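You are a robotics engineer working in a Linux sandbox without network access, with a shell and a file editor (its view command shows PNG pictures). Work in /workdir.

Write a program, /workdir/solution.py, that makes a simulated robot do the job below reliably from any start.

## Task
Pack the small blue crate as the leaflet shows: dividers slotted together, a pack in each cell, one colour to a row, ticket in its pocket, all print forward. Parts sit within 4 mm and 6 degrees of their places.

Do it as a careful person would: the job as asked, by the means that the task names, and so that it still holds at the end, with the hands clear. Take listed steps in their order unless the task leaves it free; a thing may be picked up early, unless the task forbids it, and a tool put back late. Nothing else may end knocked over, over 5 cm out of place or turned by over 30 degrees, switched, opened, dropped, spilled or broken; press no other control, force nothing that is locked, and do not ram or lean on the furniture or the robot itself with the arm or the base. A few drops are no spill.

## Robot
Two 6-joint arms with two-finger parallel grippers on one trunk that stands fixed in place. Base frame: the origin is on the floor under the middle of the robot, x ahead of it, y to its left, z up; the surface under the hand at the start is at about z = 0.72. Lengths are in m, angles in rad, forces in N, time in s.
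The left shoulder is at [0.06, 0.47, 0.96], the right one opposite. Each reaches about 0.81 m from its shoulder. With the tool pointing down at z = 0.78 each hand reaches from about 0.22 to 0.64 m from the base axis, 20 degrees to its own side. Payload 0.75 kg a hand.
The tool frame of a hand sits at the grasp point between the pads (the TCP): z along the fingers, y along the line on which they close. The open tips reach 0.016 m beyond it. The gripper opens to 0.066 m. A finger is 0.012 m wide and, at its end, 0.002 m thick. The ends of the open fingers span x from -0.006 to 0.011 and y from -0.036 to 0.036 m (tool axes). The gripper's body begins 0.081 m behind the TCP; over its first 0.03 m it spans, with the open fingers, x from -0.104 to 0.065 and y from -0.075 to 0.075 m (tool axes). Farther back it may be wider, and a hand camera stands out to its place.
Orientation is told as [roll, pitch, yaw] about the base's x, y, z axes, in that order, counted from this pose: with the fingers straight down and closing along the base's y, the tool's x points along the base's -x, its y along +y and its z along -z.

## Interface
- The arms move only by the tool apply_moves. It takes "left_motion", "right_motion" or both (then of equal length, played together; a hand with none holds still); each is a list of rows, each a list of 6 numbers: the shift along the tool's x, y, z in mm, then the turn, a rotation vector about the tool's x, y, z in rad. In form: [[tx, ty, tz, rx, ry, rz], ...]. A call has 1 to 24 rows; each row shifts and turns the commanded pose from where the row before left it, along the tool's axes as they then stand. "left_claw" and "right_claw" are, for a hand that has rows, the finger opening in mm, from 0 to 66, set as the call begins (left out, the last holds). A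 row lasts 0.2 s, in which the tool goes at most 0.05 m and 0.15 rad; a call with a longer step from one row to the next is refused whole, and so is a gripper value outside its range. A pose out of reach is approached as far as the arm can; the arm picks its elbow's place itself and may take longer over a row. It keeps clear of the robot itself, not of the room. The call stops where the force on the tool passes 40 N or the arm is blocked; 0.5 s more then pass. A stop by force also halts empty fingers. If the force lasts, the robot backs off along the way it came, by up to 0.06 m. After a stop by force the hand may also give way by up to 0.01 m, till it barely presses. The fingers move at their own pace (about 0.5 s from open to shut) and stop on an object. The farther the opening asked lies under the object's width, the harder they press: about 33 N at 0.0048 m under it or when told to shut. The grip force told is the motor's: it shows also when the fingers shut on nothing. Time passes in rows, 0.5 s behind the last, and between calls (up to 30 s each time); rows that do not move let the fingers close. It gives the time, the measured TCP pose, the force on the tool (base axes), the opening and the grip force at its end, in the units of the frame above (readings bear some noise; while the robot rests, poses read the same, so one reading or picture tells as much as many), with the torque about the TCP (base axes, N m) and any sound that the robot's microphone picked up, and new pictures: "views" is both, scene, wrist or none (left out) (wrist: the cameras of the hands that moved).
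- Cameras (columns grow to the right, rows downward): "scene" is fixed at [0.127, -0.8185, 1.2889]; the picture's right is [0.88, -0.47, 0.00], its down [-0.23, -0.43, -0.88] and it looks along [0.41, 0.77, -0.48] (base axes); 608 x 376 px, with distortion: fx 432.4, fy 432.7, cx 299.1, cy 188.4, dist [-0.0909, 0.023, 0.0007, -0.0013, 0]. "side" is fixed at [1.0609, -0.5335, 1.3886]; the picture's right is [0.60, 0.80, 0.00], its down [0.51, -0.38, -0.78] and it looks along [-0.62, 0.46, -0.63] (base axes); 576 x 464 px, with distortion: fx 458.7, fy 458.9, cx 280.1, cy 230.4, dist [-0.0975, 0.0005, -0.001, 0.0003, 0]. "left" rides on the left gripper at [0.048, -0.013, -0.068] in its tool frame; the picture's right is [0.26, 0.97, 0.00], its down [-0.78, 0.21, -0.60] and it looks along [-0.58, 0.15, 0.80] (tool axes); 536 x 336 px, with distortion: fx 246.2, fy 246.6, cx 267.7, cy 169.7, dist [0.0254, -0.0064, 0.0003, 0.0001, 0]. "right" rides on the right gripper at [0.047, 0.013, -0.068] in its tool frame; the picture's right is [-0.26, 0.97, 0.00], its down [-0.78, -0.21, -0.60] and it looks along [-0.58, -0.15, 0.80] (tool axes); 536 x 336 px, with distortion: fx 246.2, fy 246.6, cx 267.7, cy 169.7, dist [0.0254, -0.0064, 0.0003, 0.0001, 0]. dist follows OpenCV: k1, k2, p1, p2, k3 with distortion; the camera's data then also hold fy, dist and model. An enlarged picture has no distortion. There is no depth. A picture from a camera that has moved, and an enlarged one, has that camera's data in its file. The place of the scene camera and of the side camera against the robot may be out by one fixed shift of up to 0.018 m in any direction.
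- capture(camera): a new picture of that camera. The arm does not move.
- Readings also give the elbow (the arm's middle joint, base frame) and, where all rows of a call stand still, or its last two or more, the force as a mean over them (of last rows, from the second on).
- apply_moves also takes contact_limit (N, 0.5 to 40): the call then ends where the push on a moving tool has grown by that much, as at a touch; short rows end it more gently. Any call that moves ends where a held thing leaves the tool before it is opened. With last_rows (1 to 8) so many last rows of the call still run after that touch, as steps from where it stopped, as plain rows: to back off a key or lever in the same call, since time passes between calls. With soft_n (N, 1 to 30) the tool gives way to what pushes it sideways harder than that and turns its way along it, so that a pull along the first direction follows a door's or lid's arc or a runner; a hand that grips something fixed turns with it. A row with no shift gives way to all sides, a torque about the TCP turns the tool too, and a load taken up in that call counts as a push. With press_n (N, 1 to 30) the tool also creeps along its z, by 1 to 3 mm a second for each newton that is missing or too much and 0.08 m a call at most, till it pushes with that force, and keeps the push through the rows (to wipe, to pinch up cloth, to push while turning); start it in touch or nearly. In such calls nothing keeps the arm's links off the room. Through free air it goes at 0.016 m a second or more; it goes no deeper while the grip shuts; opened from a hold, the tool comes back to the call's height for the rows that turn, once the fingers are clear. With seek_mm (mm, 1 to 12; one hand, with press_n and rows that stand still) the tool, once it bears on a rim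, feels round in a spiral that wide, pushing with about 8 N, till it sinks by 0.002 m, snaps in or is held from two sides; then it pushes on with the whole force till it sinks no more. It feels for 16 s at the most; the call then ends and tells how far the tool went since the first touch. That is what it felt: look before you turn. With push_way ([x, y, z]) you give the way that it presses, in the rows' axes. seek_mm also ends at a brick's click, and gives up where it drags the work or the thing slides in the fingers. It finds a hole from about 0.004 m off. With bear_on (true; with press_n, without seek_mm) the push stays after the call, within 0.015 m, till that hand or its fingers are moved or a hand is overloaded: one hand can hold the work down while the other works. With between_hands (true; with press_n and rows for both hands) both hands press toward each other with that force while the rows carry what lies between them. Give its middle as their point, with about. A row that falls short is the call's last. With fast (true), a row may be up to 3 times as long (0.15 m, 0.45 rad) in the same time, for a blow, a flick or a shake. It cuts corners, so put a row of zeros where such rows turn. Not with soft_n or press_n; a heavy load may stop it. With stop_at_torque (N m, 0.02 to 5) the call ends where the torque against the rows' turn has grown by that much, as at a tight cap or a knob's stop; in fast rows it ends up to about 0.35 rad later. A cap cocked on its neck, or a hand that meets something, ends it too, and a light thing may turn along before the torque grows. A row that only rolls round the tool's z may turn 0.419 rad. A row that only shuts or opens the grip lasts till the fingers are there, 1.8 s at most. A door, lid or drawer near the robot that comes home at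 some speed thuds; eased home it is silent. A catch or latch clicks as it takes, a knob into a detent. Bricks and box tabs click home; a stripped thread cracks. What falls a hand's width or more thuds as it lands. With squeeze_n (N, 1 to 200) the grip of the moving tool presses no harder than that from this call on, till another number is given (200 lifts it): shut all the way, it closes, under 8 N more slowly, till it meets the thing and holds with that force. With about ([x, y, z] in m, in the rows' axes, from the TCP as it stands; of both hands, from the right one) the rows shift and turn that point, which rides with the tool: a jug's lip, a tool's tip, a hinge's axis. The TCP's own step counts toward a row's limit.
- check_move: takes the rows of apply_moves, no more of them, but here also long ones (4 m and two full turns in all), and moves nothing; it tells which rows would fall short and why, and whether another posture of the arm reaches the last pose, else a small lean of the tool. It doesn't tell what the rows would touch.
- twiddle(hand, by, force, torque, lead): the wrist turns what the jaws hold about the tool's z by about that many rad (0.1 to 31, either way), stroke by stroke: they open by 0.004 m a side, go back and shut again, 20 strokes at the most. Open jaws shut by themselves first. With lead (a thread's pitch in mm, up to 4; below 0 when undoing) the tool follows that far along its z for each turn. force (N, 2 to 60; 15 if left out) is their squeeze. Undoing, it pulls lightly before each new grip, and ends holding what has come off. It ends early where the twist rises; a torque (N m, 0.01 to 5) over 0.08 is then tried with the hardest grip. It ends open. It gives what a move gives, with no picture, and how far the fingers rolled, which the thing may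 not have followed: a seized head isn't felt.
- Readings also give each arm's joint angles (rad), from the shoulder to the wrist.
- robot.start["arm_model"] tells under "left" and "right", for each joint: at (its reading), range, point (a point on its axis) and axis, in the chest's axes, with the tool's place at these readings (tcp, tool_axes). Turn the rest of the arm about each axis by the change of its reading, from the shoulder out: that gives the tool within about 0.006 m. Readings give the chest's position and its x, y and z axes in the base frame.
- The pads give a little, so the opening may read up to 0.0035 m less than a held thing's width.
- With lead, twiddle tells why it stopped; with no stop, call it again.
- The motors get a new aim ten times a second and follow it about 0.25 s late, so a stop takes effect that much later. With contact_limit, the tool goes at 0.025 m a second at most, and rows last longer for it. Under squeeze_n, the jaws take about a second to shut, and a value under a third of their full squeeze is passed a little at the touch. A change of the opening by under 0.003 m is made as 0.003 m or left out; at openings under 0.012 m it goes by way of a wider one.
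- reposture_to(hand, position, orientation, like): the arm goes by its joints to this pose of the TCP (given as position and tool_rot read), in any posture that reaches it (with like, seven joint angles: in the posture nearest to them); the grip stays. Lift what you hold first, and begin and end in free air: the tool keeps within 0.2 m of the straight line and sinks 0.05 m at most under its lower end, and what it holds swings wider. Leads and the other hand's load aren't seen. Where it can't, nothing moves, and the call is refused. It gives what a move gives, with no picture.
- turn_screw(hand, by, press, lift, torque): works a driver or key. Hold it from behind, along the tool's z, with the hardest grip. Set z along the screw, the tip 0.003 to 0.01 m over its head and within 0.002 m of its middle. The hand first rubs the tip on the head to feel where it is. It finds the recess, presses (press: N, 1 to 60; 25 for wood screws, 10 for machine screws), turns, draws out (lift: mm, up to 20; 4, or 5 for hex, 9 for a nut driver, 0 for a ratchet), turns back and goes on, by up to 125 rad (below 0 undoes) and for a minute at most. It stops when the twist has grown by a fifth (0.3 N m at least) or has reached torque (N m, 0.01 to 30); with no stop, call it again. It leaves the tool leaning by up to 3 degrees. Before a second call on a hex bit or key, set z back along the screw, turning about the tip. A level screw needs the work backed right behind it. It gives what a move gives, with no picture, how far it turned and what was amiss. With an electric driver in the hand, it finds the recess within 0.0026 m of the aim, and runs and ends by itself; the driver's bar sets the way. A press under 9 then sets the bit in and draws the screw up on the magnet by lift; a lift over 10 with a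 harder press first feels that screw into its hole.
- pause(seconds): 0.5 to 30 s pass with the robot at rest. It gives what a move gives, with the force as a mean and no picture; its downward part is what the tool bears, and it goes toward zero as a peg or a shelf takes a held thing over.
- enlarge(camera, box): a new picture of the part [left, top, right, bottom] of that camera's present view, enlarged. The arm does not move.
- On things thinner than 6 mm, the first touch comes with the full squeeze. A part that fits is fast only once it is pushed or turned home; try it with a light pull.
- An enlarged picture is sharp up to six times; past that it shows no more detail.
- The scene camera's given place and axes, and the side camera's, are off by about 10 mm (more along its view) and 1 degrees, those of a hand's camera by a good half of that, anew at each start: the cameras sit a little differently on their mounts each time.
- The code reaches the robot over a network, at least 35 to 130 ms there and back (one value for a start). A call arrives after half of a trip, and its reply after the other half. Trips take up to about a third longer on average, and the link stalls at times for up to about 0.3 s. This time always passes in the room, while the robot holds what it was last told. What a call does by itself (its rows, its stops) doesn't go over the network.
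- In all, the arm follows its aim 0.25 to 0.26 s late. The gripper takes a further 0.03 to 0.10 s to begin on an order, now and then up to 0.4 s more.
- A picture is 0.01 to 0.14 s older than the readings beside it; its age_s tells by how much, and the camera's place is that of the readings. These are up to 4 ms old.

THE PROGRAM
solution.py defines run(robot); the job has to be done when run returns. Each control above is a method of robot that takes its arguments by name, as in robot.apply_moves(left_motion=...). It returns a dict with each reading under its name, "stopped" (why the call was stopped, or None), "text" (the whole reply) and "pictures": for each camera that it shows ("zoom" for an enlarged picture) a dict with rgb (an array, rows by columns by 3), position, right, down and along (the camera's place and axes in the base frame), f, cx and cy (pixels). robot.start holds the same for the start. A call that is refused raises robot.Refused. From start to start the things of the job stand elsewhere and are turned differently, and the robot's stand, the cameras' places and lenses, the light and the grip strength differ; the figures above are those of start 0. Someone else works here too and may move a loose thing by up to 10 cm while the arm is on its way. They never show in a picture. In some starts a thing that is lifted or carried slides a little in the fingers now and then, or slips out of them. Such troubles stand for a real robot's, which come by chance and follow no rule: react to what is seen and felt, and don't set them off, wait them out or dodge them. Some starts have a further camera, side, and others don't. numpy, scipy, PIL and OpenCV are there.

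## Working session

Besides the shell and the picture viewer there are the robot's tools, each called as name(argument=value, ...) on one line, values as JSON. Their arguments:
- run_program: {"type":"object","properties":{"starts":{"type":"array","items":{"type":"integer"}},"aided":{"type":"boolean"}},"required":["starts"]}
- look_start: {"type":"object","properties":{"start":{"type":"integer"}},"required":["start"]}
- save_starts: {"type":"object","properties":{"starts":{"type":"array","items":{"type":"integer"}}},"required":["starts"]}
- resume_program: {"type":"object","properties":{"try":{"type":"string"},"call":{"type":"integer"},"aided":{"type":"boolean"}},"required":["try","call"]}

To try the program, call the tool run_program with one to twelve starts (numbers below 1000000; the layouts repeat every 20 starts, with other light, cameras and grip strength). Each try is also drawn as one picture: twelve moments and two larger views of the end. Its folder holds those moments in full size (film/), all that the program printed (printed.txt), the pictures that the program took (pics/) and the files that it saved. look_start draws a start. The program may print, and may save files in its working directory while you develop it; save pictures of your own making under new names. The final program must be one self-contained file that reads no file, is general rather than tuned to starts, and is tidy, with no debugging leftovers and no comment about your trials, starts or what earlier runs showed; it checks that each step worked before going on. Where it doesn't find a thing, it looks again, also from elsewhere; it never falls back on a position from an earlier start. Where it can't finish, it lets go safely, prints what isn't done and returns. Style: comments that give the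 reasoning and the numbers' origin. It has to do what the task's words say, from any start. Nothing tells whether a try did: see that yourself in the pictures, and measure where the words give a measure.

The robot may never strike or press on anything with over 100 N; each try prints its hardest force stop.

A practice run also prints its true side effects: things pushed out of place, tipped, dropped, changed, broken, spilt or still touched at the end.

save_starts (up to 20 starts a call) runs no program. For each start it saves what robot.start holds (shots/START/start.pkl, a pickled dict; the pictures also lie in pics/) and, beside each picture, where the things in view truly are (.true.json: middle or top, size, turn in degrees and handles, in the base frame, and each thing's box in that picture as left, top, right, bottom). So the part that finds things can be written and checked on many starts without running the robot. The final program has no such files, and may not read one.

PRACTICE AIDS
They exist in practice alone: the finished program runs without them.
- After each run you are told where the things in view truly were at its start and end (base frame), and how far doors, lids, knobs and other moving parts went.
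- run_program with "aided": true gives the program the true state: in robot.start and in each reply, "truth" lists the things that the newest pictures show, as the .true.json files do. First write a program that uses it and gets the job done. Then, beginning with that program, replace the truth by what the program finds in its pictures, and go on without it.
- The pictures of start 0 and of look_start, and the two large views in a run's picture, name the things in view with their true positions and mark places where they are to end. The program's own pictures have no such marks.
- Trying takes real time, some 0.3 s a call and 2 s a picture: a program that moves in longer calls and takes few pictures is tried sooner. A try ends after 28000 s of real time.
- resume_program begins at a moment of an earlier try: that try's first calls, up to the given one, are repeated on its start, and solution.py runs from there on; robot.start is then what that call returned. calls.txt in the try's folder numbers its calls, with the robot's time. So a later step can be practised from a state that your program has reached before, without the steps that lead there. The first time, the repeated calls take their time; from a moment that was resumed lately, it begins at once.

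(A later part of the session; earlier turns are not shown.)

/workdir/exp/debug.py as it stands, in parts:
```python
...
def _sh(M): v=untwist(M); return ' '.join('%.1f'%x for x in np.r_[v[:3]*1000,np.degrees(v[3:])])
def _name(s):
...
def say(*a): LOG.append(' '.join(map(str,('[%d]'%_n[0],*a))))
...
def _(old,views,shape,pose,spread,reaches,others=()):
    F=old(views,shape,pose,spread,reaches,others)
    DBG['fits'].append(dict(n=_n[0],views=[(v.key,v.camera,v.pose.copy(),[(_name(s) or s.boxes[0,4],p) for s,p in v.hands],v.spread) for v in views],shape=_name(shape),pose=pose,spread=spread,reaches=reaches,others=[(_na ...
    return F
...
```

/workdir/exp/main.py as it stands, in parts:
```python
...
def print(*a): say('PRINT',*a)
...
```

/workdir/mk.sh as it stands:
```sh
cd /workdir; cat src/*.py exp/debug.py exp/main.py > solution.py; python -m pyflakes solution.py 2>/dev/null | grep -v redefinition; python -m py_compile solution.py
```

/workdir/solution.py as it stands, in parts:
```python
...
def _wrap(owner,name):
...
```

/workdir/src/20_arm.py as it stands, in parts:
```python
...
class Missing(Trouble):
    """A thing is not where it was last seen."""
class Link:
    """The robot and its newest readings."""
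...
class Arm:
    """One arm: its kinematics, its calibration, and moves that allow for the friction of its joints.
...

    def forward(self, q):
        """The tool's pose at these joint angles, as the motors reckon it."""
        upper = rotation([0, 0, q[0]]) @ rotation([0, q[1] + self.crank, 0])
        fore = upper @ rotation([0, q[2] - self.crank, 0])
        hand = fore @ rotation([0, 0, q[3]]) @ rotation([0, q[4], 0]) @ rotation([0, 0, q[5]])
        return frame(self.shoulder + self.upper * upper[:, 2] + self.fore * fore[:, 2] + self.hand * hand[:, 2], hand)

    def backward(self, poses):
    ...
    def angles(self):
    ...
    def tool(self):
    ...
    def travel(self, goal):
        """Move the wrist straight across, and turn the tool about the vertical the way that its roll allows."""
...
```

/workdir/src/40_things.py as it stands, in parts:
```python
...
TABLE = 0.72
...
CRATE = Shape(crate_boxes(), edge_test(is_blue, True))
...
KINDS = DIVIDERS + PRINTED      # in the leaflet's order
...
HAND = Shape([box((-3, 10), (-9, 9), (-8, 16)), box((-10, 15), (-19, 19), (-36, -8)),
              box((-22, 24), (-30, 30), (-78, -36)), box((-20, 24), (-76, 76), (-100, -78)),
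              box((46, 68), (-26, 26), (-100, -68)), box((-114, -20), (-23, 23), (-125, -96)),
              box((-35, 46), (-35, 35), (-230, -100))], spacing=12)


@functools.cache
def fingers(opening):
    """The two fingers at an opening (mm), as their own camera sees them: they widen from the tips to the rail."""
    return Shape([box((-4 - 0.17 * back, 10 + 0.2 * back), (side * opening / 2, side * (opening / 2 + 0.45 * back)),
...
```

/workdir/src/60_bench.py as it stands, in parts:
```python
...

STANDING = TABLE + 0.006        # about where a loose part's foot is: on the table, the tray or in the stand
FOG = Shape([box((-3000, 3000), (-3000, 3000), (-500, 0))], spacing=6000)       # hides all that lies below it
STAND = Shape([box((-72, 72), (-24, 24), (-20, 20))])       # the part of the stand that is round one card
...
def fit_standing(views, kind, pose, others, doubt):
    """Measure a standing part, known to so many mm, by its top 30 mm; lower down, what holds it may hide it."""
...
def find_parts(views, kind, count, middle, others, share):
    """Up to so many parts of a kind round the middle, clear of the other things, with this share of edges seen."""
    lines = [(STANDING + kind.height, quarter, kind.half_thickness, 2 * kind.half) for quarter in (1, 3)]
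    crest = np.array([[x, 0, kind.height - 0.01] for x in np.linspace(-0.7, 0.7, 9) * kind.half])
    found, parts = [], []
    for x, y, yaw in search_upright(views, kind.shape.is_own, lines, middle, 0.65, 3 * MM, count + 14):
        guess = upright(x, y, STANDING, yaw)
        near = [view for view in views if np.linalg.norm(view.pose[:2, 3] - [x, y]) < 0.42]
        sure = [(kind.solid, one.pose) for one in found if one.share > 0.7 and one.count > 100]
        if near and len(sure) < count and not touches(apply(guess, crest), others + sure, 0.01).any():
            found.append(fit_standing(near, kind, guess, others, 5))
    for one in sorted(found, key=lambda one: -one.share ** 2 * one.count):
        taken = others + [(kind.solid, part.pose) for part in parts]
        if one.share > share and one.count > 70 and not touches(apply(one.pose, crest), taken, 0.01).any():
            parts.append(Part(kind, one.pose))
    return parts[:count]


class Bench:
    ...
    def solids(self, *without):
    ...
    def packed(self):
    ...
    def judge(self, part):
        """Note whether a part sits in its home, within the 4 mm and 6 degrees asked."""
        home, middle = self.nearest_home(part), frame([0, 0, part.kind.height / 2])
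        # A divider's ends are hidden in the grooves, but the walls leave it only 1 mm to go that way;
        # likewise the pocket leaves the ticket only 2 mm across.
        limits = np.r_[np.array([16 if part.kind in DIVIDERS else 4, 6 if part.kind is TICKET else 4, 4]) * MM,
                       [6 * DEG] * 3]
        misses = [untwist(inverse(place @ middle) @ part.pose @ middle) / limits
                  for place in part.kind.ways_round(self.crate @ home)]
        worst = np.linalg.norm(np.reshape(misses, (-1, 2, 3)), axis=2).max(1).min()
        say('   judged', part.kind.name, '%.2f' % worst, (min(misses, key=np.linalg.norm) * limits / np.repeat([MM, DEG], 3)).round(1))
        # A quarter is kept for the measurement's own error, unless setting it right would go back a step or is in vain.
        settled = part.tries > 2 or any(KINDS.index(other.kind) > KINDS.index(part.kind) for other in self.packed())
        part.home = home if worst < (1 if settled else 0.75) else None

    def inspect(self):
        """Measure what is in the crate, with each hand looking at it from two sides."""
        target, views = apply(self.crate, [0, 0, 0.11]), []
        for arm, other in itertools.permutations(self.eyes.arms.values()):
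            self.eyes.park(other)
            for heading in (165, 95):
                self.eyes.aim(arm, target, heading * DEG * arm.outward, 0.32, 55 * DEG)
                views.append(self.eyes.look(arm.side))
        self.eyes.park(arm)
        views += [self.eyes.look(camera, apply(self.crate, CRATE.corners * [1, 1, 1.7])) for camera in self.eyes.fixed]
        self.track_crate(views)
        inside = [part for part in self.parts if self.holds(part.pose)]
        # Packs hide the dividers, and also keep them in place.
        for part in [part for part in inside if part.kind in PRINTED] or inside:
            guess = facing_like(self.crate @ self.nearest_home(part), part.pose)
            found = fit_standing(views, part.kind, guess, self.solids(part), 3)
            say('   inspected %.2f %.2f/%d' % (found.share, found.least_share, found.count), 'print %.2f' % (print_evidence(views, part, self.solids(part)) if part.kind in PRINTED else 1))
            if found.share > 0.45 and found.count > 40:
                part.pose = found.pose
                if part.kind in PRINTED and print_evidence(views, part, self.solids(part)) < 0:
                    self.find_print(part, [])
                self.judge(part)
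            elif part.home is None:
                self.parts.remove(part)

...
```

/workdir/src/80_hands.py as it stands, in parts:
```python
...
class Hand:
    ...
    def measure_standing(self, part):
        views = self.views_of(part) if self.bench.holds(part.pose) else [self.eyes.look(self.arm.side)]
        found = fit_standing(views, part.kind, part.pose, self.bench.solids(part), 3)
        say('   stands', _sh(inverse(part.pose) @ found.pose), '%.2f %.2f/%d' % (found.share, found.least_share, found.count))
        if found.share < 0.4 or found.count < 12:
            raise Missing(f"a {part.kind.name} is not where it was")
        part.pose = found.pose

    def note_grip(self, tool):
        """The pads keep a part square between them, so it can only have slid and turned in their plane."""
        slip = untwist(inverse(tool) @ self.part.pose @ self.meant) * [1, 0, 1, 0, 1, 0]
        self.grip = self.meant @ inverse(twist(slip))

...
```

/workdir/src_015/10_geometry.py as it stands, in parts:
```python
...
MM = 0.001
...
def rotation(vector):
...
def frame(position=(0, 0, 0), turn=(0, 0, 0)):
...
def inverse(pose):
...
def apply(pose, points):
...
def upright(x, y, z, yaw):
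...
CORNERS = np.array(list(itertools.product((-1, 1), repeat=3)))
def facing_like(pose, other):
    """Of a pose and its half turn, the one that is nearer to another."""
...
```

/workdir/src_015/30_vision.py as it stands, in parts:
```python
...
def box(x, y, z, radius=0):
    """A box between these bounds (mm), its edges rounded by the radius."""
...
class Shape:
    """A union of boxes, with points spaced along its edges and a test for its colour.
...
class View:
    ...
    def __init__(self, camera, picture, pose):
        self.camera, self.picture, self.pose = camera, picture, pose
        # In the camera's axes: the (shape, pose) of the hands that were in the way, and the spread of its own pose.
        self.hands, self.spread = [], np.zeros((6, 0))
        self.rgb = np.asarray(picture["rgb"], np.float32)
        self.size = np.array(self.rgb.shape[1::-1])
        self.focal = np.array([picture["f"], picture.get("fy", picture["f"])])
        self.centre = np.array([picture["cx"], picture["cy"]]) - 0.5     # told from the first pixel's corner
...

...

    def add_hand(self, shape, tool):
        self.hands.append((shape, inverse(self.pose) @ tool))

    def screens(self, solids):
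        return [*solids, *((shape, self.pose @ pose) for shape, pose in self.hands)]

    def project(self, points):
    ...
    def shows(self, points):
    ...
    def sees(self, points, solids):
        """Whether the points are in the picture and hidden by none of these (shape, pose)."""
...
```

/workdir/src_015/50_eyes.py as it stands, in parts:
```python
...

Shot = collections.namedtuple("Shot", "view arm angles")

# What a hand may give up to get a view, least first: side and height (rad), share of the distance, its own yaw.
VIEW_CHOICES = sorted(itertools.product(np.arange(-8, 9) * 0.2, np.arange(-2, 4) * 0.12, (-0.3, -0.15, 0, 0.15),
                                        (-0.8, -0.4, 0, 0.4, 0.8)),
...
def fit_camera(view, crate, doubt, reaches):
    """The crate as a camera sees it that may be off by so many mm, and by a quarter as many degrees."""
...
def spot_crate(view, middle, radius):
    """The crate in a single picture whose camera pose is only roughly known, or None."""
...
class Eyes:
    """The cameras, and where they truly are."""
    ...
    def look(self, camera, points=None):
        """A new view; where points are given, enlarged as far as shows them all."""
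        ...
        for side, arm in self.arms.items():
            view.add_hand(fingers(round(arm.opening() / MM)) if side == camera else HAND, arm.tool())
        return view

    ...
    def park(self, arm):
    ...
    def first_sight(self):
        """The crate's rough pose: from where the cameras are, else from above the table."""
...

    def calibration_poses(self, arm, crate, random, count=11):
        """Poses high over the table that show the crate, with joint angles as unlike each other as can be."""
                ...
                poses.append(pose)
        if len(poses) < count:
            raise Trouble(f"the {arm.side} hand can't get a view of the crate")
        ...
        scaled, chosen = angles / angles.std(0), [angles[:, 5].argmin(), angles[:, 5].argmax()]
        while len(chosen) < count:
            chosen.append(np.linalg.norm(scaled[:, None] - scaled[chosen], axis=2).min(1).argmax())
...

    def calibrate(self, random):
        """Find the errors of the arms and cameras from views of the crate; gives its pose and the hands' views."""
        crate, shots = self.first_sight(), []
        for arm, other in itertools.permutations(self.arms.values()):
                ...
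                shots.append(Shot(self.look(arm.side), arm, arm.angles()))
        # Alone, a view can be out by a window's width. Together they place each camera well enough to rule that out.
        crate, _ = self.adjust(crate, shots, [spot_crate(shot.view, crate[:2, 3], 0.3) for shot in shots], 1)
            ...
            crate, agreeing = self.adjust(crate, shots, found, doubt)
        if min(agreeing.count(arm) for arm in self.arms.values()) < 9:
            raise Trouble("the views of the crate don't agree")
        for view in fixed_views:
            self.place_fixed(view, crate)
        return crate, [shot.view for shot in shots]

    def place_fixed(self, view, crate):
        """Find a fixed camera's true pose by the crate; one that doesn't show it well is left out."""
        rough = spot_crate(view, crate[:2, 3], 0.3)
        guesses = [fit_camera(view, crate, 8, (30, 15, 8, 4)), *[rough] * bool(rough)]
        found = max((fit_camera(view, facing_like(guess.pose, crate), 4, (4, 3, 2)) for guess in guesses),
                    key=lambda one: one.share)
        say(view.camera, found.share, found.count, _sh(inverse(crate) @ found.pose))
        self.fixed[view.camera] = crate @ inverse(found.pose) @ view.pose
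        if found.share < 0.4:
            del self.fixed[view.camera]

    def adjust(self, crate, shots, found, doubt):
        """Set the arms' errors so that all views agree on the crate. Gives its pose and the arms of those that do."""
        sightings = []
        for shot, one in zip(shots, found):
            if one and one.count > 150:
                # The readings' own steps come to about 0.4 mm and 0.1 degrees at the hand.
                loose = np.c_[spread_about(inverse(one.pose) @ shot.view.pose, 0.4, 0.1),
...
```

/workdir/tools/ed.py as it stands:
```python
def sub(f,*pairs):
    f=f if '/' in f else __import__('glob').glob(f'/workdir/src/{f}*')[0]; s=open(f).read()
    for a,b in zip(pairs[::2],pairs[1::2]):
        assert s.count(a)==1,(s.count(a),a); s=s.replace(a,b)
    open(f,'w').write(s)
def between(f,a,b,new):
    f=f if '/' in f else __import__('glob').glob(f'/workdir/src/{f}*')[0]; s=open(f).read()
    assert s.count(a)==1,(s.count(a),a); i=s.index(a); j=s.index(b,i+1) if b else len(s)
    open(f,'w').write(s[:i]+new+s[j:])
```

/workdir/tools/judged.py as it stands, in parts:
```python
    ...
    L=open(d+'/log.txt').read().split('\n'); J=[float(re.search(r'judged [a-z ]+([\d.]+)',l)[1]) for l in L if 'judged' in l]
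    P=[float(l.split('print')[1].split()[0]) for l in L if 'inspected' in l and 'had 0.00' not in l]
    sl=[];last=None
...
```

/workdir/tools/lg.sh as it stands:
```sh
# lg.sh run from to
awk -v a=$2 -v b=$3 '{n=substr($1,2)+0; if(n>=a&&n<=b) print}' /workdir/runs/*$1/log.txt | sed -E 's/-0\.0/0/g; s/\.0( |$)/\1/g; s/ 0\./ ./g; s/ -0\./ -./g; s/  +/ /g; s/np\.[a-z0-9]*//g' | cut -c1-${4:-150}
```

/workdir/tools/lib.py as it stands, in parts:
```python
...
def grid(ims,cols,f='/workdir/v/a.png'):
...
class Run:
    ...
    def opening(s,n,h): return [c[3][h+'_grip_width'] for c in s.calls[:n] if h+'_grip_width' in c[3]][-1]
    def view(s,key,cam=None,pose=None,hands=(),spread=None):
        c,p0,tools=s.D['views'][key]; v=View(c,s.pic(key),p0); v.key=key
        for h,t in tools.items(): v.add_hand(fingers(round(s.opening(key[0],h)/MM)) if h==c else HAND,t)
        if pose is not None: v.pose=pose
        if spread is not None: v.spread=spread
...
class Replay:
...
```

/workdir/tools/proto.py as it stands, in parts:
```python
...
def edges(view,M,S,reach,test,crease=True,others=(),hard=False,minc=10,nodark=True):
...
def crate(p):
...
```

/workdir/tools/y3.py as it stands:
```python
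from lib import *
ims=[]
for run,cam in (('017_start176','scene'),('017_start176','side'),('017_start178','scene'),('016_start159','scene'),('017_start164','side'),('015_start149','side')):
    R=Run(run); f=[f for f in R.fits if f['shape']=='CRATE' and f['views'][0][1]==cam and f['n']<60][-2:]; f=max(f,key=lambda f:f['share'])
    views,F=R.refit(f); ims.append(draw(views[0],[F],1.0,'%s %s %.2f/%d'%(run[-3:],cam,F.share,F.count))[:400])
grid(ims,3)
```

View /workdir/v/a.png

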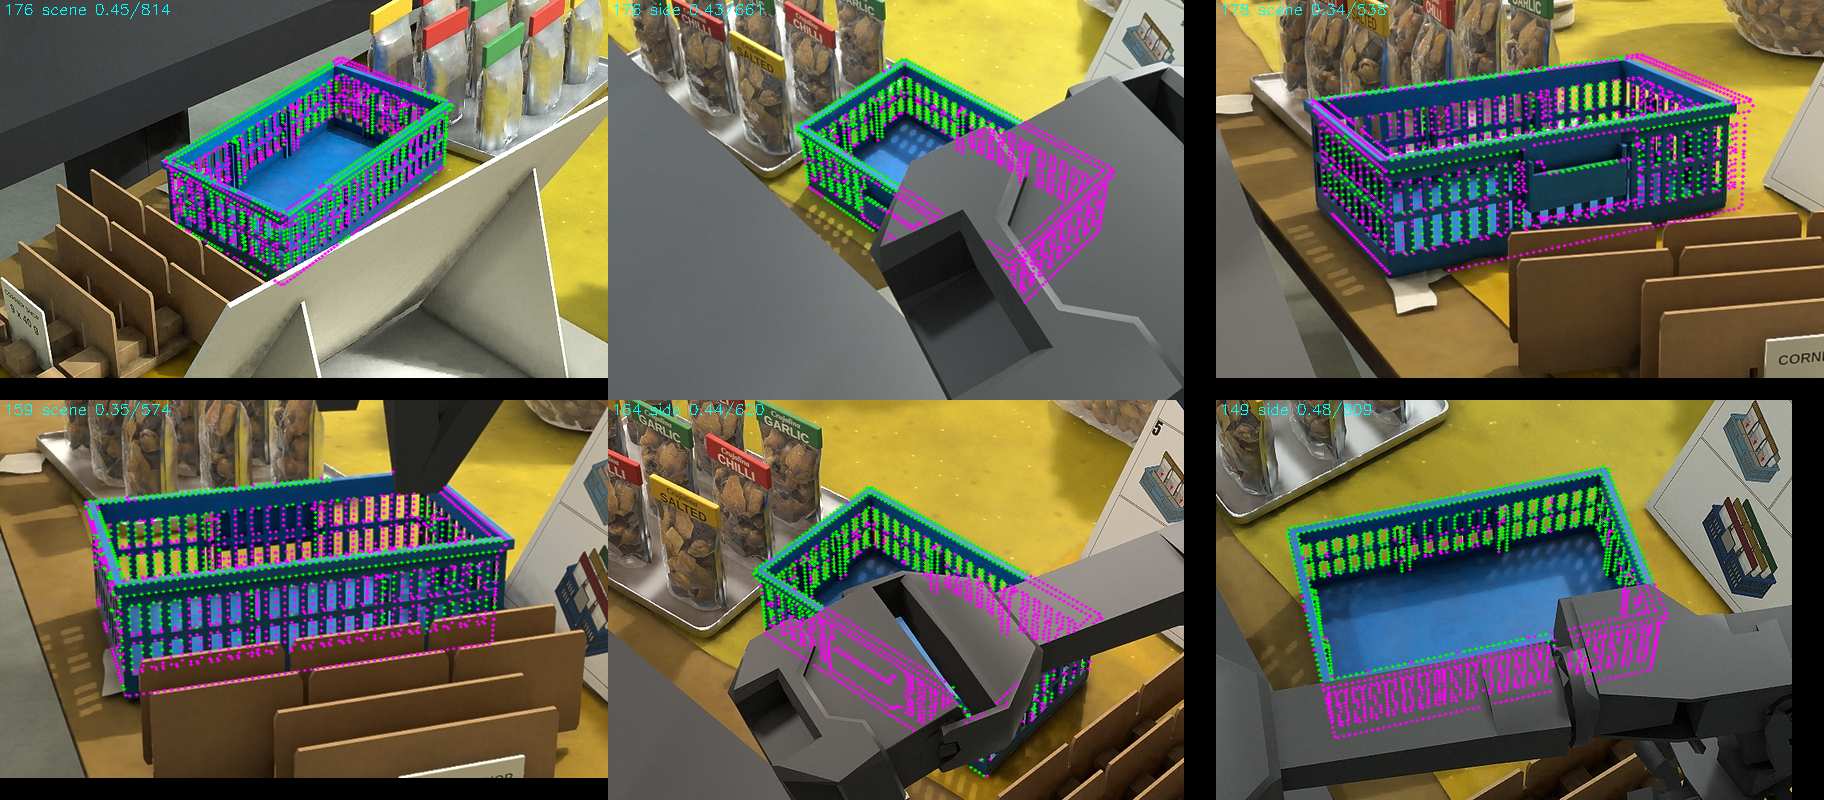

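```bash
cd /workdir/tools; cat > e.py <<'EOF'
from ed import *
sub('20','''    def forward(self, q):
        """The tool's pose at these joint angles, as the motors reckon it."""
        upper = rotation([0, 0, q[0]]) @ rotation([0, q[1] + self.crank, 0])
        fore = upper @ rotation([0, q[2] - self.crank, 0])
        hand = fore @ rotation([0, 0, q[3]]) @ rotation([0, q[4], 0]) @ rotation([0, 0, q[5]])
        return frame(self.shoulder + self.upper * upper[:, 2] + self.fore * fore[:, 2] + self.hand * hand[:, 2], hand)
''','''    def links(self, q):
        """The poses of the upper arm and the forearm at these joint angles, each with its z toward the hand."""
        upper = frame(self.shoulder, [0, 0, q[0]]) @ frame(turn=[0, q[1] + self.crank, 0])
        return upper, upper @ frame([0, 0, self.upper], [0, q[2] - self.crank, 0])

    def forward(self, q):
        """The tool's pose at these joint angles, as the motors reckon it."""
        wrist = rotation([0, 0, q[3]]) @ rotation([0, q[4], 0]) @ rotation([0, 0, q[5]])
        return self.links(q)[1] @ frame([0, 0, self.fore] + self.hand * wrist[:, 2], wrist)
''')
sub('40','''              box((-35, 46), (-35, 35), (-230, -100))], spacing=12)
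''','''              box((-35, 46), (-35, 35), (-230, -100))], spacing=12)
LINKS = [Shape([box((-75, 35), (-45, 45), (0, 340))], spacing=400),      # generous bounds of upper arm and forearm
         Shape([box((-35, 35), (-45, 45), (0, 320))], spacing=400)]
''')
sub('30','''        # In the camera's axes: the (shape, pose) of the hands that were in the way, and the spread of its own pose.
        self.hands, self.spread''','''        # In the camera's axes: the (shape, pose) of the robot's limbs at that moment, and the spread of its own pose.
        self.limbs, self.spread''',
'''    def add_hand(self, shape, tool):
        self.hands.append((shape, inverse(self.pose) @ tool))
''','''    def add_limb(self, shape, pose):
        self.limbs.append((shape, inverse(self.pose) @ pose))
''','for shape, pose in self.hands)]','for shape, pose in self.limbs)]')
sub('50','''            view.add_hand(fingers(round(arm.opening() / MM)) if side == camera else HAND, arm.tool())
''','''            view.add_limb(fingers(round(arm.opening() / MM)) if side == camera else HAND, arm.tool())
            for shape, pose in zip(LINKS, arm.links(arm.angles())) if side != camera else ():
                view.add_limb(shape, pose)
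''')
sub('/workdir/exp/debug.py','[(_name(s) or s.boxes[0,4],p) for s,p in v.hands]','[]')
sub('/workdir/tools/lib.py','''        for h,t in tools.items(): v.add_hand(fingers(round(s.opening(key[0],h)/MM)) if h==c else HAND,t)
''','''        if not hasattr(s,'arms'): s.link=Link(Replay(s)); s.arms={h:Arm(s.link,h) for h in tools}
        s.link.readings.update([c[3] for c in s.calls[:key[0]] if 'left_position' in c[3]][-1])
        for h,t in tools.items():
            v.add_limb(fingers(round(s.opening(key[0],h)/MM)) if h==c else HAND,t)
            for a,b in zip(LINKS,s.arms[h].links(s.arms[h].angles())) if h!=c else (): v.add_limb(a,b)
''')
EOF
python e.py; python y3.py; cat > y4.py <<'EOF'
from lib import *
import os
steps=sorted(itertools.product(range(-3,4),repeat=2),key=np.linalg.norm)
for d in sorted(glob.glob('/workdir/runs/01[567]_*')):
    R=Run(d.split('/')[-1])
    for cam in ('scene','side'):
        fs=[f for f in R.fits if f['shape']=='CRATE' and f['views'][0][1]==cam and f['reaches']==(30,15,8,4)]
        if not fs: continue
        f=fs[0]; v=R.view(*f['views'][0]); C=f['pose']; t=time.time(); out=[]
        old=max(g['share'] for g in R.fits if g['n']==f['n'] and g['views'][0][1]==cam and g['reaches']==(4,3,2))
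        for s in steps:
            F=fit_camera(v,frame(v.pose[:3,:2]@s*.014)@C,5,(12,6,3,2)); out.append(F)
            if F.share>.65: break
        b=int(np.argmax([F.share for F in out])); wrong=[F.share for F in out if abs(v.project(apply(F.pose,CRATE.corners))-v.project(apply(out[b].pose,CRATE.corners))).max()>6]
        print(R.start,cam,'old %.2f new %.2f/%d at %d wrong %.2f %.1fs'%(old,out[b].share,out[b].count,b,max(wrong,default=0),time.time()-t),end=' | ' if cam=='scene' else '\n')
EOF
python y4.py
```

```text
141 scene old 0.77 new 0.77/1295 at 0 wrong 0.00 0.2s | 141 side old 0.81 new 0.80/1148 at 0 wrong 0.00 0.2s
142 scene old 0.81 new 0.81/1468 at 0 wrong 0.00 0.2s | 142 side old 0.82 new 0.81/1263 at 0 wrong 0.00 0.2s
143 scene old 0.71 new 0.71/1066 at 2 wrong 0.26 0.6s | 143 side old 0.69 new 0.68/1130 at 4 wrong 0.28 0.9s
145 scene old 0.73 new 0.73/1323 at 4 wrong 0.46 1.0s | 145 side old 0.82 new 0.82/1521 at 0 wrong 0.00 0.2s
146 scene old 0.62 new 0.48/711 at 8 wrong 0.33 8.0s | 146 side old 0.76 new 0.82/327 at 0 wrong 0.00 0.2s
147 scene old 0.82 new 0.82/1481 at 1 wrong 0.56 0.4s | 147 side old 0.72 new 0.72/1242 at 33 wrong 0.38 6.4s
149 scene old 0.75 new 0.76/1259 at 2 wrong 0.26 0.7s | 149 side old 0.48 new 0.86/710 at 1 wrong 0.58 0.3s
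150 scene old 0.76 new 0.00/0 at 0 wrong 0.00 4.3s | 150 side old 0.71 new 0.71/1018 at 0 wrong 0.00 0.2s
152 scene old 0.85 new 0.85/1198 at 2 wrong 0.19 0.5s | 152 side old 0.69 new 0.69/1107 at 0 wrong 0.00 0.2s
153 scene old 0.79 new 0.76/552 at 2 wrong 0.47 0.6s | 153 side old 0.72 new 0.72/1284 at 0 wrong 0.00 0.3s
154 scene old 0.68 new 0.69/1047 at 2 wrong 0.43 0.8s | 154 side old 0.78 new 0.78/1209 at 0 wrong 0.00 0.2s
155 scene old 0.73 new 0.73/882 at 0 wrong 0.00 0.2s | 155 side old 0.94 new 0.94/118 at 0 wrong 0.00 0.1s
156 scene old 0.68 new 0.68/999 at 2 wrong 0.21 1.0s | 156 side old 0.74 new 0.74/1307 at 0 wrong 0.00 0.4s
157 scene old 0.76 new 0.77/1346 at 2 wrong 0.26 0.8s | 157 side old 0.58 new 0.95/135 at 0 wrong 0.00 0.1s
158 scene old 0.79 new 0.79/1323 at 1 wrong 0.52 0.7s | 158 side old 0.75 new 0.79/1202 at 0 wrong 0.00 0.2s
159 scene old 0.35 new 0.69/1114 at 4 wrong 0.49 1.9s | 159 side old 0.73 new 0.73/1196 at 0 wrong 0.00 0.2s
160 scene old 0.69 new 0.69/1006 at 0 wrong 0.00 0.3s | 160 side old 0.84 new 0.84/1500 at 0 wrong 0.00 0.2s
161 scene old 0.74 new 0.74/1356 at 2 wrong 0.20 0.9s | 161 side old 0.79 new 0.78/1374 at 1 wrong 0.46 0.6s
162 scene old 0.71 new 0.71/1074 at 0 wrong 0.00 0.3s | 162 side old 0.83 new 0.83/1350 at 0 wrong 0.00 0.3s
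164 scene old 0.70 new 0.70/937 at 0 wrong 0.00 0.2s | 164 side old 0.44 new 0.82/423 at 0 wrong 0.00 0.2s
168 scene old 0.70 new 0.70/740 at 0 wrong 0.00 0.2s | 168 side old 0.58 new 0.77/479 at 0 wrong 0.00 0.2s
171 scene old 0.61 new 0.66/416 at 5 wrong 0.37 1.1s | 171 side old 0.75 new 0.75/1204 at 0 wrong 0.00 0.2s
174 scene old 0.75 new 0.75/1121 at 1 wrong 0.37 0.5s | 174 side old 0.72 new 0.86/852 at 0 wrong 0.00 0.1s
175 scene old 0.79 new 0.80/1478 at 2 wrong 0.56 1.0s | 175 side old 0.73 new 0.74/1290 at 0 wrong 0.00 0.3s
176 scene old 0.45 new 0.74/1340 at 15 wrong 0.42 3.2s | 176 side old 0.43 new 0.80/403 at 0 wrong 0.00 0.1s
177 scene old 0.78 new 0.78/1352 at 2 wrong 0.22 0.6s | 177 side old 0.66 new 0.84/867 at 1 wrong 0.51 0.3s
178 scene old 0.34 new 0.73/1169 at 10 wrong 0.17 2.0s | 178 side old 0.61 new 0.87/244 at 1 wrong 0.53 0.3s
179 scene old 0.72 new 0.73/1334 at 2 wrong 0.48 0.6s | 179 side old 0.75 new 0.75/1137 at 2 wrong 0.50 0.5s
```

```bash
cd /workdir/tools; cat > y5.py <<'EOF'
from lib import *
ims=[]
for run,cam in (('015_start150','scene'),('015_start146','scene'),('017_start176','side'),('017_start164','side'),('015_start149','side'),('017_start171','scene')):
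    R=Run(run); key=[k for k,v in R.D['views'].items() if v[0]==cam][int(sys.argv[1]) if cam=='scene' else 0]; v=R.view(key); im=v.rgb.astype(np.uint8).copy()
    for s,p in v.screens([]):
        if s in LINKS:
            for a,b in itertools.combinations(range(8),2):
                if (CORNERS[a]!=CORNERS[b]).sum()==1:
                    P=apply(p,np.linspace(s.corners[a],s.corners[b],200)); P=P[v.shows(P)]
                    for q in v.project(P): cv2.circle(im,q.astype(int),1,(255,0,0) if s is LINKS[0] else (0,255,0),-1)
    ims.append(im[:400]); print(run,v.pose[:3,3])
grid(ims,3)
EOF
python y5.py 0
```

```text
Traceback (most recent call last):
  File "/workdir/tools/y5.py", line 4, in <module>
    R=Run(run); key=[k for k,v in R.D['views'].items() if v[0]==cam][int(sys.argv[1]) if cam=='scene' else 0]; v=R.view(key); im=v.rgb.astype(np.uint8).copy()
                                                                                                                 ~~~~~~^^^^^
  File "/workdir/tools/lib.py", line 41, in view
    s.link.readings.update([c[3] for c in s.calls[:key[0]] if 'left_position' in c[3]][-1])
                           ~~~~~~~~~~~~~~~~~~~~~~~~~~~~~~~~~~~~~~~~~~~~~~~~~~~~~~~~~~~^^^^
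IndexError: list index out of range
```

```bash
cd /workdir/tools; python y5.py 1
```

```text
015_start150 [-0.11 -0.6   1.28]
015_start146 [0.16 0.02 1.82]
017_start176 [-0.12 -0.54  1.45]
017_start164 [-0.27 -0.78  1.76]
015_start149 [-0.   -0.83  1.89]
017_start171 [ 0.24 -0.78  1.2 ]
```

View /workdir/v/a.png

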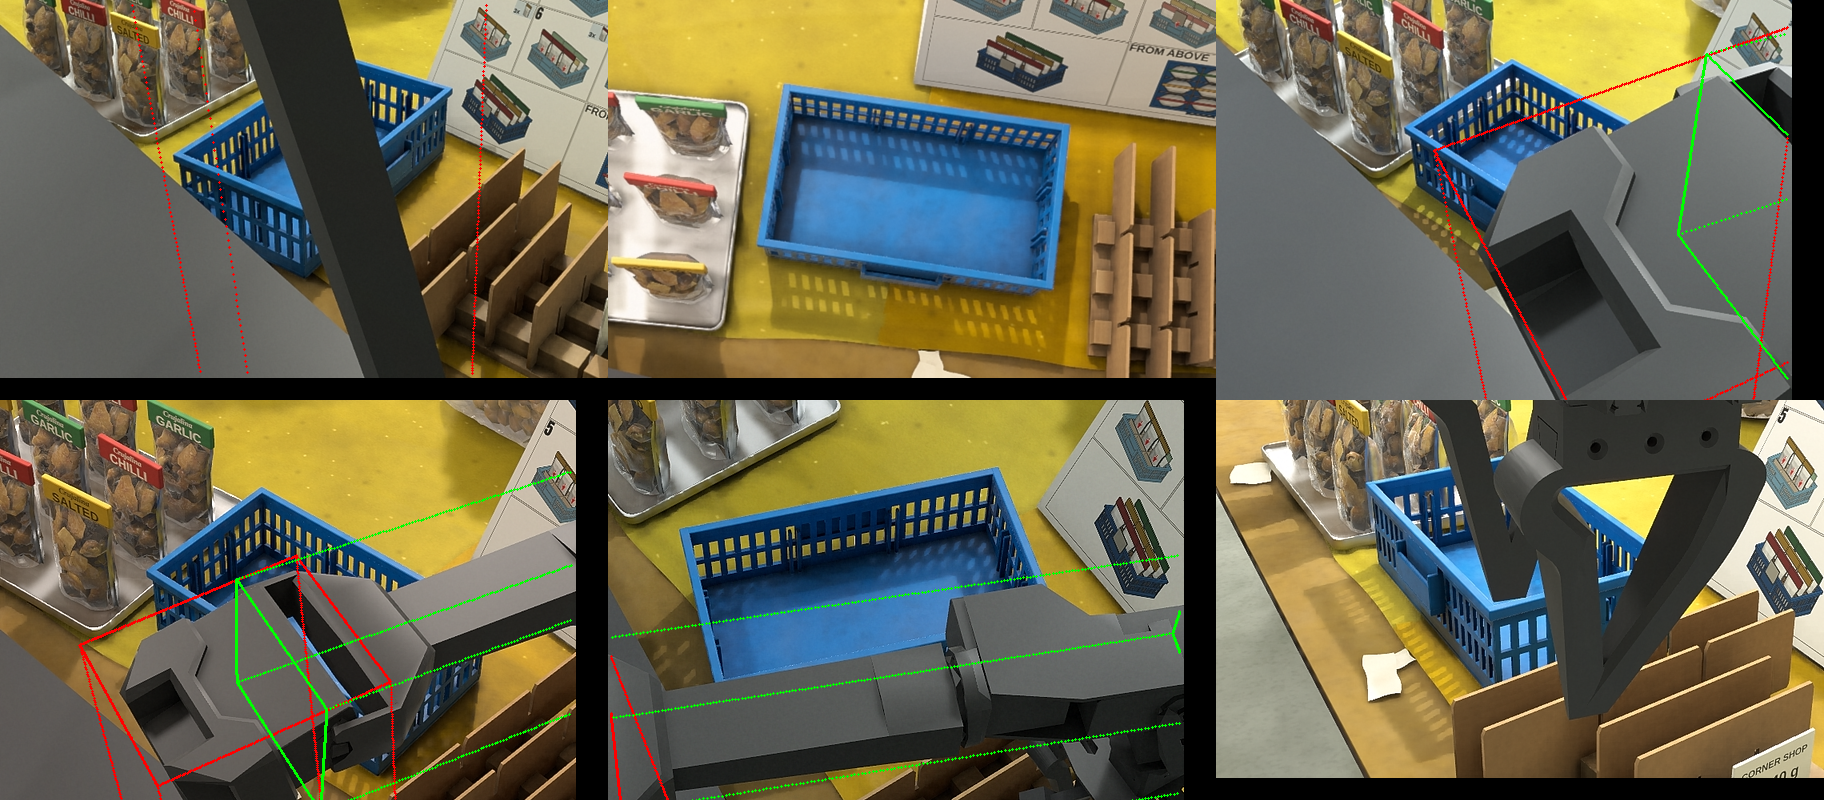

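```bash
cd /workdir/tools; cat > e.py <<'EOF'
from ed import *
between('40','LINKS = [','\n\n@functools','''UPPER_ARM = Shape([box((-40, 20), (-25, 25), (0, 120)), box((-64, -10), (-13, 13), (120, 250)),
                   box((-85, 20), (-30, 30), (250, 325))], spacing=400)
FOREARM = Shape([box((-22, 22), (-32, 32), (0, 50)), box((-13, 13), (-13, 13), (50, 140)),
                 box((-24, 24), (-30, 30), (140, 320))], spacing=400)
''')
sub('50','zip(LINKS, ','zip((UPPER_ARM, FOREARM), ')
between('50','    def place_fixed','    def adjust','''    def place_fixed(self, view, crate):
        """Find a fixed camera's true pose by the crate; one that doesn't show it well is left out."""
        # A fit that is out by a window matches up to 0.55 of the edges, so guesses are tried a window apart.
        shifts = sorted(itertools.product(np.arange(-3, 4) * 14 * MM, repeat=2), key=np.linalg.norm)
        guesses = [frame(view.pose[:3, :2] @ shift) @ crate for shift in shifts]
        rough, found = spot_crate(view, crate[:2, 3], 0.3), []
        for guess in [facing_like(rough.pose, crate), *guesses] if rough else guesses:
            found.append(fit_camera(view, guess, 5, (12, 6, 3, 2) if found else (4, 3, 2)))
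            if found[-1].share > 0.65:
                break
        best = max(found, key=lambda one: one.share)
        say(view.camera, best.share, best.count, _sh(inverse(crate) @ best.pose), len(found))
        self.fixed[view.camera] = crate @ inverse(best.pose) @ view.pose
        if best.share < 0.58 or best.count < 250:
            del self.fixed[view.camera]

''')
EOF
python e.py; cat > y4.py <<'EOF'
from lib import *
import lib
lib._sh=lambda M:''; lib.say=lambda c,s,n,_,k:print(c,'%.2f/%d #%d'%(s,n,k),end=' ')
for d in sorted(glob.glob('/workdir/runs/01[567]_*')):
    R=Run(d.split('/')[-1]); print(R.start,end=' ')
    for cam in ('scene','side'):
        fs=[f for f in R.fits if f['shape']=='CRATE' and f['views'][0][1]==cam and f['reaches']==(30,15,8,4)]
        if fs: Eyes.place_fixed(types.SimpleNamespace(fixed={}),R.view(*fs[0]['views'][0]),fs[0]['pose'])
    print(end='| ')
EOF
python y4.py
```

```text
141 Traceback (most recent call last):
  File "/workdir/tools/y4.py", line 8, in <module>
    if fs: Eyes.place_fixed(types.SimpleNamespace(fixed={}),R.view(*fs[0]['views'][0]),fs[0]['pose'])
                                                            ~~~~~~^^^^^^^^^^^^^^^^^^^^
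  File "/workdir/tools/lib.py", line 44, in view
    for a,b in zip(LINKS,s.arms[h].links(s.arms[h].angles())) if h!=c else (): v.add_limb(a,b)
                   ^^^^^
NameError: name 'LINKS' is not defined. Did you mean: 'KINDS'?
```

```bash
cd /workdir/tools; sed -i 's/zip(LINKS,/zip((UPPER_ARM,FOREARM),/' lib.py; python y4.py
```

```text
141 scene 0.77/1296 #1 side 0.81/1150 #1 | 142 scene 0.81/1474 #1 side 0.82/1264 #1 | 143 scene 0.71/1066 #4 side 0.68/1135 #1 | 145 scene 0.73/1322 #1 side 0.82/1518 #1 | 146 scene 0.63/904 #50 side 0.77/523 #1 | 147 scene 0.82/1482 #1 side 0.72/1241 #1 | 149 scene 0.76/1259 #3 side 0.72/794 #1 | 150 scene 0.50/111 #49 side 0.71/1018 #2 | 152 scene 0.85/1198 #1 side 0.69/1109 #1 | 153 scene 0.75/864 #4 side 0.71/1281 #1 | 154 scene 0.69/1047 #3 side 0.77/1213 #1 | 155 scene 0.72/880 #1 side 0.85/107 #3 | 156 scene 0.68/999 #4 side 0.74/1306 #1 | 157 scene 0.77/1346 #3 side 0.77/729 #1 | 158 scene 0.79/1316 #1 side 0.75/1299 #1 | 159 scene 0.69/1114 #6 side 0.73/1194 #1 | 160 scene 0.69/1011 #1 side 0.84/1497 #1 | 161 scene 0.74/1358 #1 side 0.79/1389 #1 | 162 scene 0.71/1076 #1 side 0.83/1362 #1 | 164 scene 0.70/937 #2 side 0.63/618 #50 | 168 scene 0.70/740 #2 side 0.68/510 #1 | 171 scene 0.66/416 #7 side 0.75/1206 #1 | 174 scene 0.75/1121 #3 side 0.80/1035 #1 | 175 scene 0.79/1476 #1 side 0.73/1282 #1 | 176 scene 0.74/1340 #17 side 0.64/661 #50 | 177 scene 0.78/1349 #1 side 0.75/1137 #1 | 178 scene 0.73/1169 #11 side 0.84/193 #2 | 179 scene 0.72/1326 #1 side 0.75/1137 #4 | 
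```

```bash
cd /workdir/tools; cat > e.py <<'EOF'
from ed import *
between('50','        crate, shots = self.first_sight(), []','        # Alone, a view','''        crate, shots, fixed_views = self.first_sight(), [], []
        around = apply(crate, CORNERS * [0.2, 0.14, 0.07] + [0, 0, 0.04])
        for arm, other in itertools.permutations(self.arms.values()):
            self.park(other)
            for pose in self.calibration_poses(arm, crate, random):
                # An arm may hide the crate from a fixed camera, so those look several times, once with both arms parked.
                if len(shots) - CALIBRATION_VIEWS in (-7, -3, 0, 5):
                    fixed_views.append([self.look(camera, around) for camera in self.fixed])
                arm.travel(pose)
                shots.append(Shot(self.look(arm.side), arm, arm.angles()))
''')
sub('50','''        for view in fixed_views:
            self.place_fixed(view, crate)
''','''        for views in zip(*fixed_views):
            self.place_fixed(max(views, key=lambda view: view.sees(apply(crate, CRATE.edges[:, :3]), []).sum()), crate)
''',
'random, count=11):','random):','len(poses) < count','len(poses) < CALIBRATION_VIEWS','len(chosen) < count','len(chosen) < CALIBRATION_VIEWS',
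'for arm in self.arms.values()) < 9:','for arm in self.arms.values()) < CALIBRATION_VIEWS - 2:',
'''Shot = collections.namedtuple("Shot", "view arm angles")
''','''Shot = collections.namedtuple("Shot", "view arm angles")

CALIBRATION_VIEWS = 11      # for each arm: a view gives 6 figures, and 24 are sought
''')
sub('60','''STANDING = TABLE + 0.006        # about where a loose part's foot is: on the table, the tray or in the stand
''','',
'''    lines = [(STANDING + kind.height,''','''    foot = TABLE + (0.005 if kind.is_pack else 0.01)        # on the tray or the table, or in the cards' stand
    lines = [(foot + kind.height,''','upright(x, y, STANDING, yaw)','upright(x, y, foot, yaw)')
between('80','''        found = fit_standing(views, part.kind, part.pose, self.bench.solids(part), 3)''','    def note_grip','''        for doubt in (3, 6):
            found = fit_standing(views, part.kind, part.pose, self.bench.solids(part), doubt)
            say('   stands', _sh(inverse(part.pose) @ found.pose), '%.2f %.2f/%d' % (found.share, found.least_share, found.count))
            if found.share > 0.4 and found.count > 11:
                part.pose = found.pose
                return
        raise Missing(f"a {part.kind.name} is not where it was")

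''')
EOF
python e.py; sh lg.sh 017_start168 660 720 150; grep -E "judged [a-z ]+ (0\.[7-9]|1\.)" ../runs/017_start1{60,68,71,77}/log.txt | cut -c8-130
```

```text
[663] stage 1 .4 .3 -1.6 .1 0 0 | grip -.8 0 .1 0 .3 0 .87 .64/180 .86/89 .74/433 .72/584 .80/801 room .47
[668] stage 2 .8 .6 .2 .1 .1 .2 | grip -1 0 -.1 0 0 0 .88 .46/179 .76/71 .72/441 .74/609 .70/798 room .41
[674] stands -.1 -.5 .4 -.3 -.1 .2 .91 .82/370
[675] judged red pack .24 [ .8 .4 .4 -.1 -.1 .4]
[675] red pack left from 472.8 246.8 726.9 .1 .1 -80.1 to 0 -51 6 0 0 0 grip -27.9 0 126.1 0 144 0
[678] stands -.2 .1 -.1 0 0 .1 .83 .43/91
[687] aloft grip 1 0 -5.5 0 -14.6 0 .82 .61/197 1.00/5 .70/412 .73/582 .66/725
[692] stage 0 -.7 -.9 -2.2 -.4 -.1 .1 | grip 1.2 0 -5.8 0 -14.2 0 .94 .91/204 1.00/14 .73/437 .73/587 .81/795 room .48
[697] stage 1 -2.1 1.7 -2.2 .2 .3 .2 | grip 1 0 -6 0 -14.3 0 .92 .64/205 .62/30 .73/437 .72/590 .73/793 room .44
[705] stage 2 -1 0 .1 -.1 .3 .3 | grip .7 0 -6.3 0 -14.7 0 .91 .57/213 .75/82 .67/404 .71/580 .70/789 room .36
[711] stands .3 -.1 .6 0 -.3 .1 .92 .89/381
[712] judged red pack .19 [-0.5 .1 .6 -. . .3]
[712] red pack left from 318.2 223.6 727.2 -.1 0 -78.6 to -92.6 -191.8 0 0 0 -150.6 grip 0 0 128 180 0 0
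[716] stands 1.2 1.1 .8 0 .2 0 .96 .87/78
/017_start160/log.txt:[392]    judged green pack 0.86 [ 3.3 -1.1  0.3 -0.   0.2 -0.4]
/017_start160/log.txt:[486]    judged green pack 0.72 [ 0.5  2.8  0.4 -0.   0.   0.2]
/017_start160/log.txt:[500]    judged green pack 0.73 [0.6 2.8 0.4 0.  0.1 0.2]
/017_start160/log.txt:[647]    judged green pack 0.72 [ 0.6  2.8  0.4 -0.   0.   0. ]
/017_start160/log.txt:[796]    judged green pack 0.71 [ 0.6  2.7  0.4 -0.1  0.   0.1]
/017_start160/log.txt:[856]    judged green pack 0.71 [ 0.6  2.7  0.4 -0.1  0.   0.1]
/017_start168/log.txt:[785]    judged red pack 0.94 [ 1.6 -0.9  0.1 -0.  -0.1  5.7]
/017_start171/log.txt:[727]    judged red pack 0.72 [ 2.6 -1.2 -0.3 -0.   0.2 -0.5]
/017_start171/log.txt:[741]    judged red pack 0.93 [ 3.4 -1.3  0.3 -0.1 -0.1 -0.7]
/017_start171/log.txt:[781]    judged red pack 0.71 [ 2.5 -1.4  0.3 -0.1 -0.  -0.2]
/017_start171/log.txt:[842]    judged red pack 0.72 [ 2.5 -1.4  0.2 -0.1 -0.  -0.2]
/017_start177/log.txt:[382]    judged green pack 0.75 [ 1.4 -2.6  0.2 -0.2 -0.  -0.4]
/017_start177/log.txt:[463]    judged green pack 0.77 [ 1.2 -2.8  0.4 -0.1  0.1 -0.2]
/017_start177/log.txt:[543]    judged yellow pack 0.83 [ 2.7 -1.9  0.1 -0.   0.1 -0.5]
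```

```bash
cd /workdir/tools; cat > e.py <<'EOF'
from ed import *
between('60','        # A quarter is kept for','    def inspect','''        # A third is kept for the measurement's own error; less after several tries, and none once a later step has begun.
        passed = any(KINDS.index(other.kind) > KINDS.index(part.kind) for other in self.packed())
        part.home = home if worst < (1 if passed else min(0.55 + 0.1 * part.tries, 1)) else None

''')
sub('/workdir/tools/judged.py'," and 'had 0.00' not in l","")
EOF
python e.py; cat moved.py; python moved.py 017; grep -h -A1 shift ../runs/017_*/log.txt | cut -c1-140; ls ../runs/017_start176; grep -v -E "apply_moves|enlarge|capture" ../runs/017_start176/calls.txt | head -5
```

```text
from lib import *
for nm in sys.argv[1:]:
  for d in sorted(glob.glob(f'/workdir/runs/*{nm}*')):
    R=Run(d.split('/')[-1]); S=R.D['states'][0]; TT=true_things(R.start)
    T=true_pose([t for t in TT if t['name']=='small crate'][0]); tr=truth_in(R,S['crate'])
    e=[min(np.linalg.norm((p-q)[:2,3]) for kk,q in tr if kk is KINDS[k])*1000 for k,p,h in S['parts']]
    print(R.start,'crate',sh(inverse(T)@S['crate'])[[0,1,5]],'parts',len(e),'max %.0f'%max(e),R.D['cams'][-1])
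160 crate [ 4.35 -7.11 -0.39] parts 14 max 2 side
161 crate [ 3.01 -1.55  0.15] parts 14 max 4 side
162 crate [4.   6.28 0.27] parts 14 max 4 side
164 crate [ 4.86 -0.61 -0.27] parts 14 max 3 side
168 crate [ 3.03 -0.12 -0.51] parts 14 max 2 side
171 crate [2.92 0.77 0.43] parts 14 max 6 side
174 crate [ 0.17 -0.89 -0.13] parts 14 max 3 side
175 crate [-4.94  2.27  0.16] parts 14 max 4 side
176 crate [ 1.1   3.78 -0.26] parts 14 max 3 side
177 crate [-3.56 -1.47 -0.21] parts 14 max 2 side
178 crate [ 3.07 -0.32 -0.95] parts 14 max 5 side
179 crate [1.31 0.03 0.2 ] parts 14 max 2 side
[74] shift right 523.2 -103.3 720.0 0.0 0.0 -92.4 -> 391.2 -79.3 720.0 0.0 0.0 -76.4 -71.9 -80.5 81.5 0.0 -162.0 0.0
[94]    now 391.8 -83.9 720.0 0.0 0.0 -77.8
--
[75] shift right 474.6 37.8 720.0 0.0 0.0 -81.6 -> 390.6 1.8 720.0 0.0 0.0 -81.6 75.0 -80.5 82.0 0.0 180.0 0.0
[95]    now 392.4 1.1 720.0 0.0 0.0 -81.6
--
[75] shift right 360.8 -128.6 720.0 0.0 0.0 -7.2 -> 336.8 -32.6 720.0 0.0 0.0 -7.2 75.0 -80.5 82.0 0.0 180.0 0.0
[94]    now 336.5 -35.2 720.0 0.0 0.0 -6.5
--
[77] shift right 422.9 9.4 720.0 0.0 0.0 -176.8 -> 398.9 -2.6 720.0 0.0 0.0 -176.8 75.0 80.5 82.0 0.0 180.0 0.0
[95]    now 403.3 -5.1 720.0 0.0 0.0 -178.2
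calls.txt
dbg.pkl
film
film.png
log.txt
pics
printed.txt
solution.py
```

```bash
cd /workdir/tools; cat > y6.py <<'EOF'
from lib import *
for d in sorted(glob.glob(f'/workdir/runs/*{sys.argv[1]}*')):
    R=Run(d.split('/')[-1]); S=R.D['states']
    print(R.start,' '.join('%d:%.0f'%(a['n'],1000*abs(apply(a['crate'],CRATE.corners)-apply(b['crate'],CRATE.corners)).max()) for a,b in zip(S,S[1:]) if abs(apply(a['crate'],CRATE.corners)-apply(b['crate'],CRATE.corners)).max()>.0025))
EOF
python y6.py 017; cd ..; sh mk.sh; cat > exp/nofixed.py <<'EOF'
@_wrap(Eyes,'place_fixed')
def _(old,s,view,crate): del s.fixed[view.camera]
EOF
cat exp/nofixed.py >> solution.py
```

```text
160 74:170
161 
162 
164 
168 
171 75:82
174 
175 
176 396:19 489:7
177 75:95
178 
179 77:22
```

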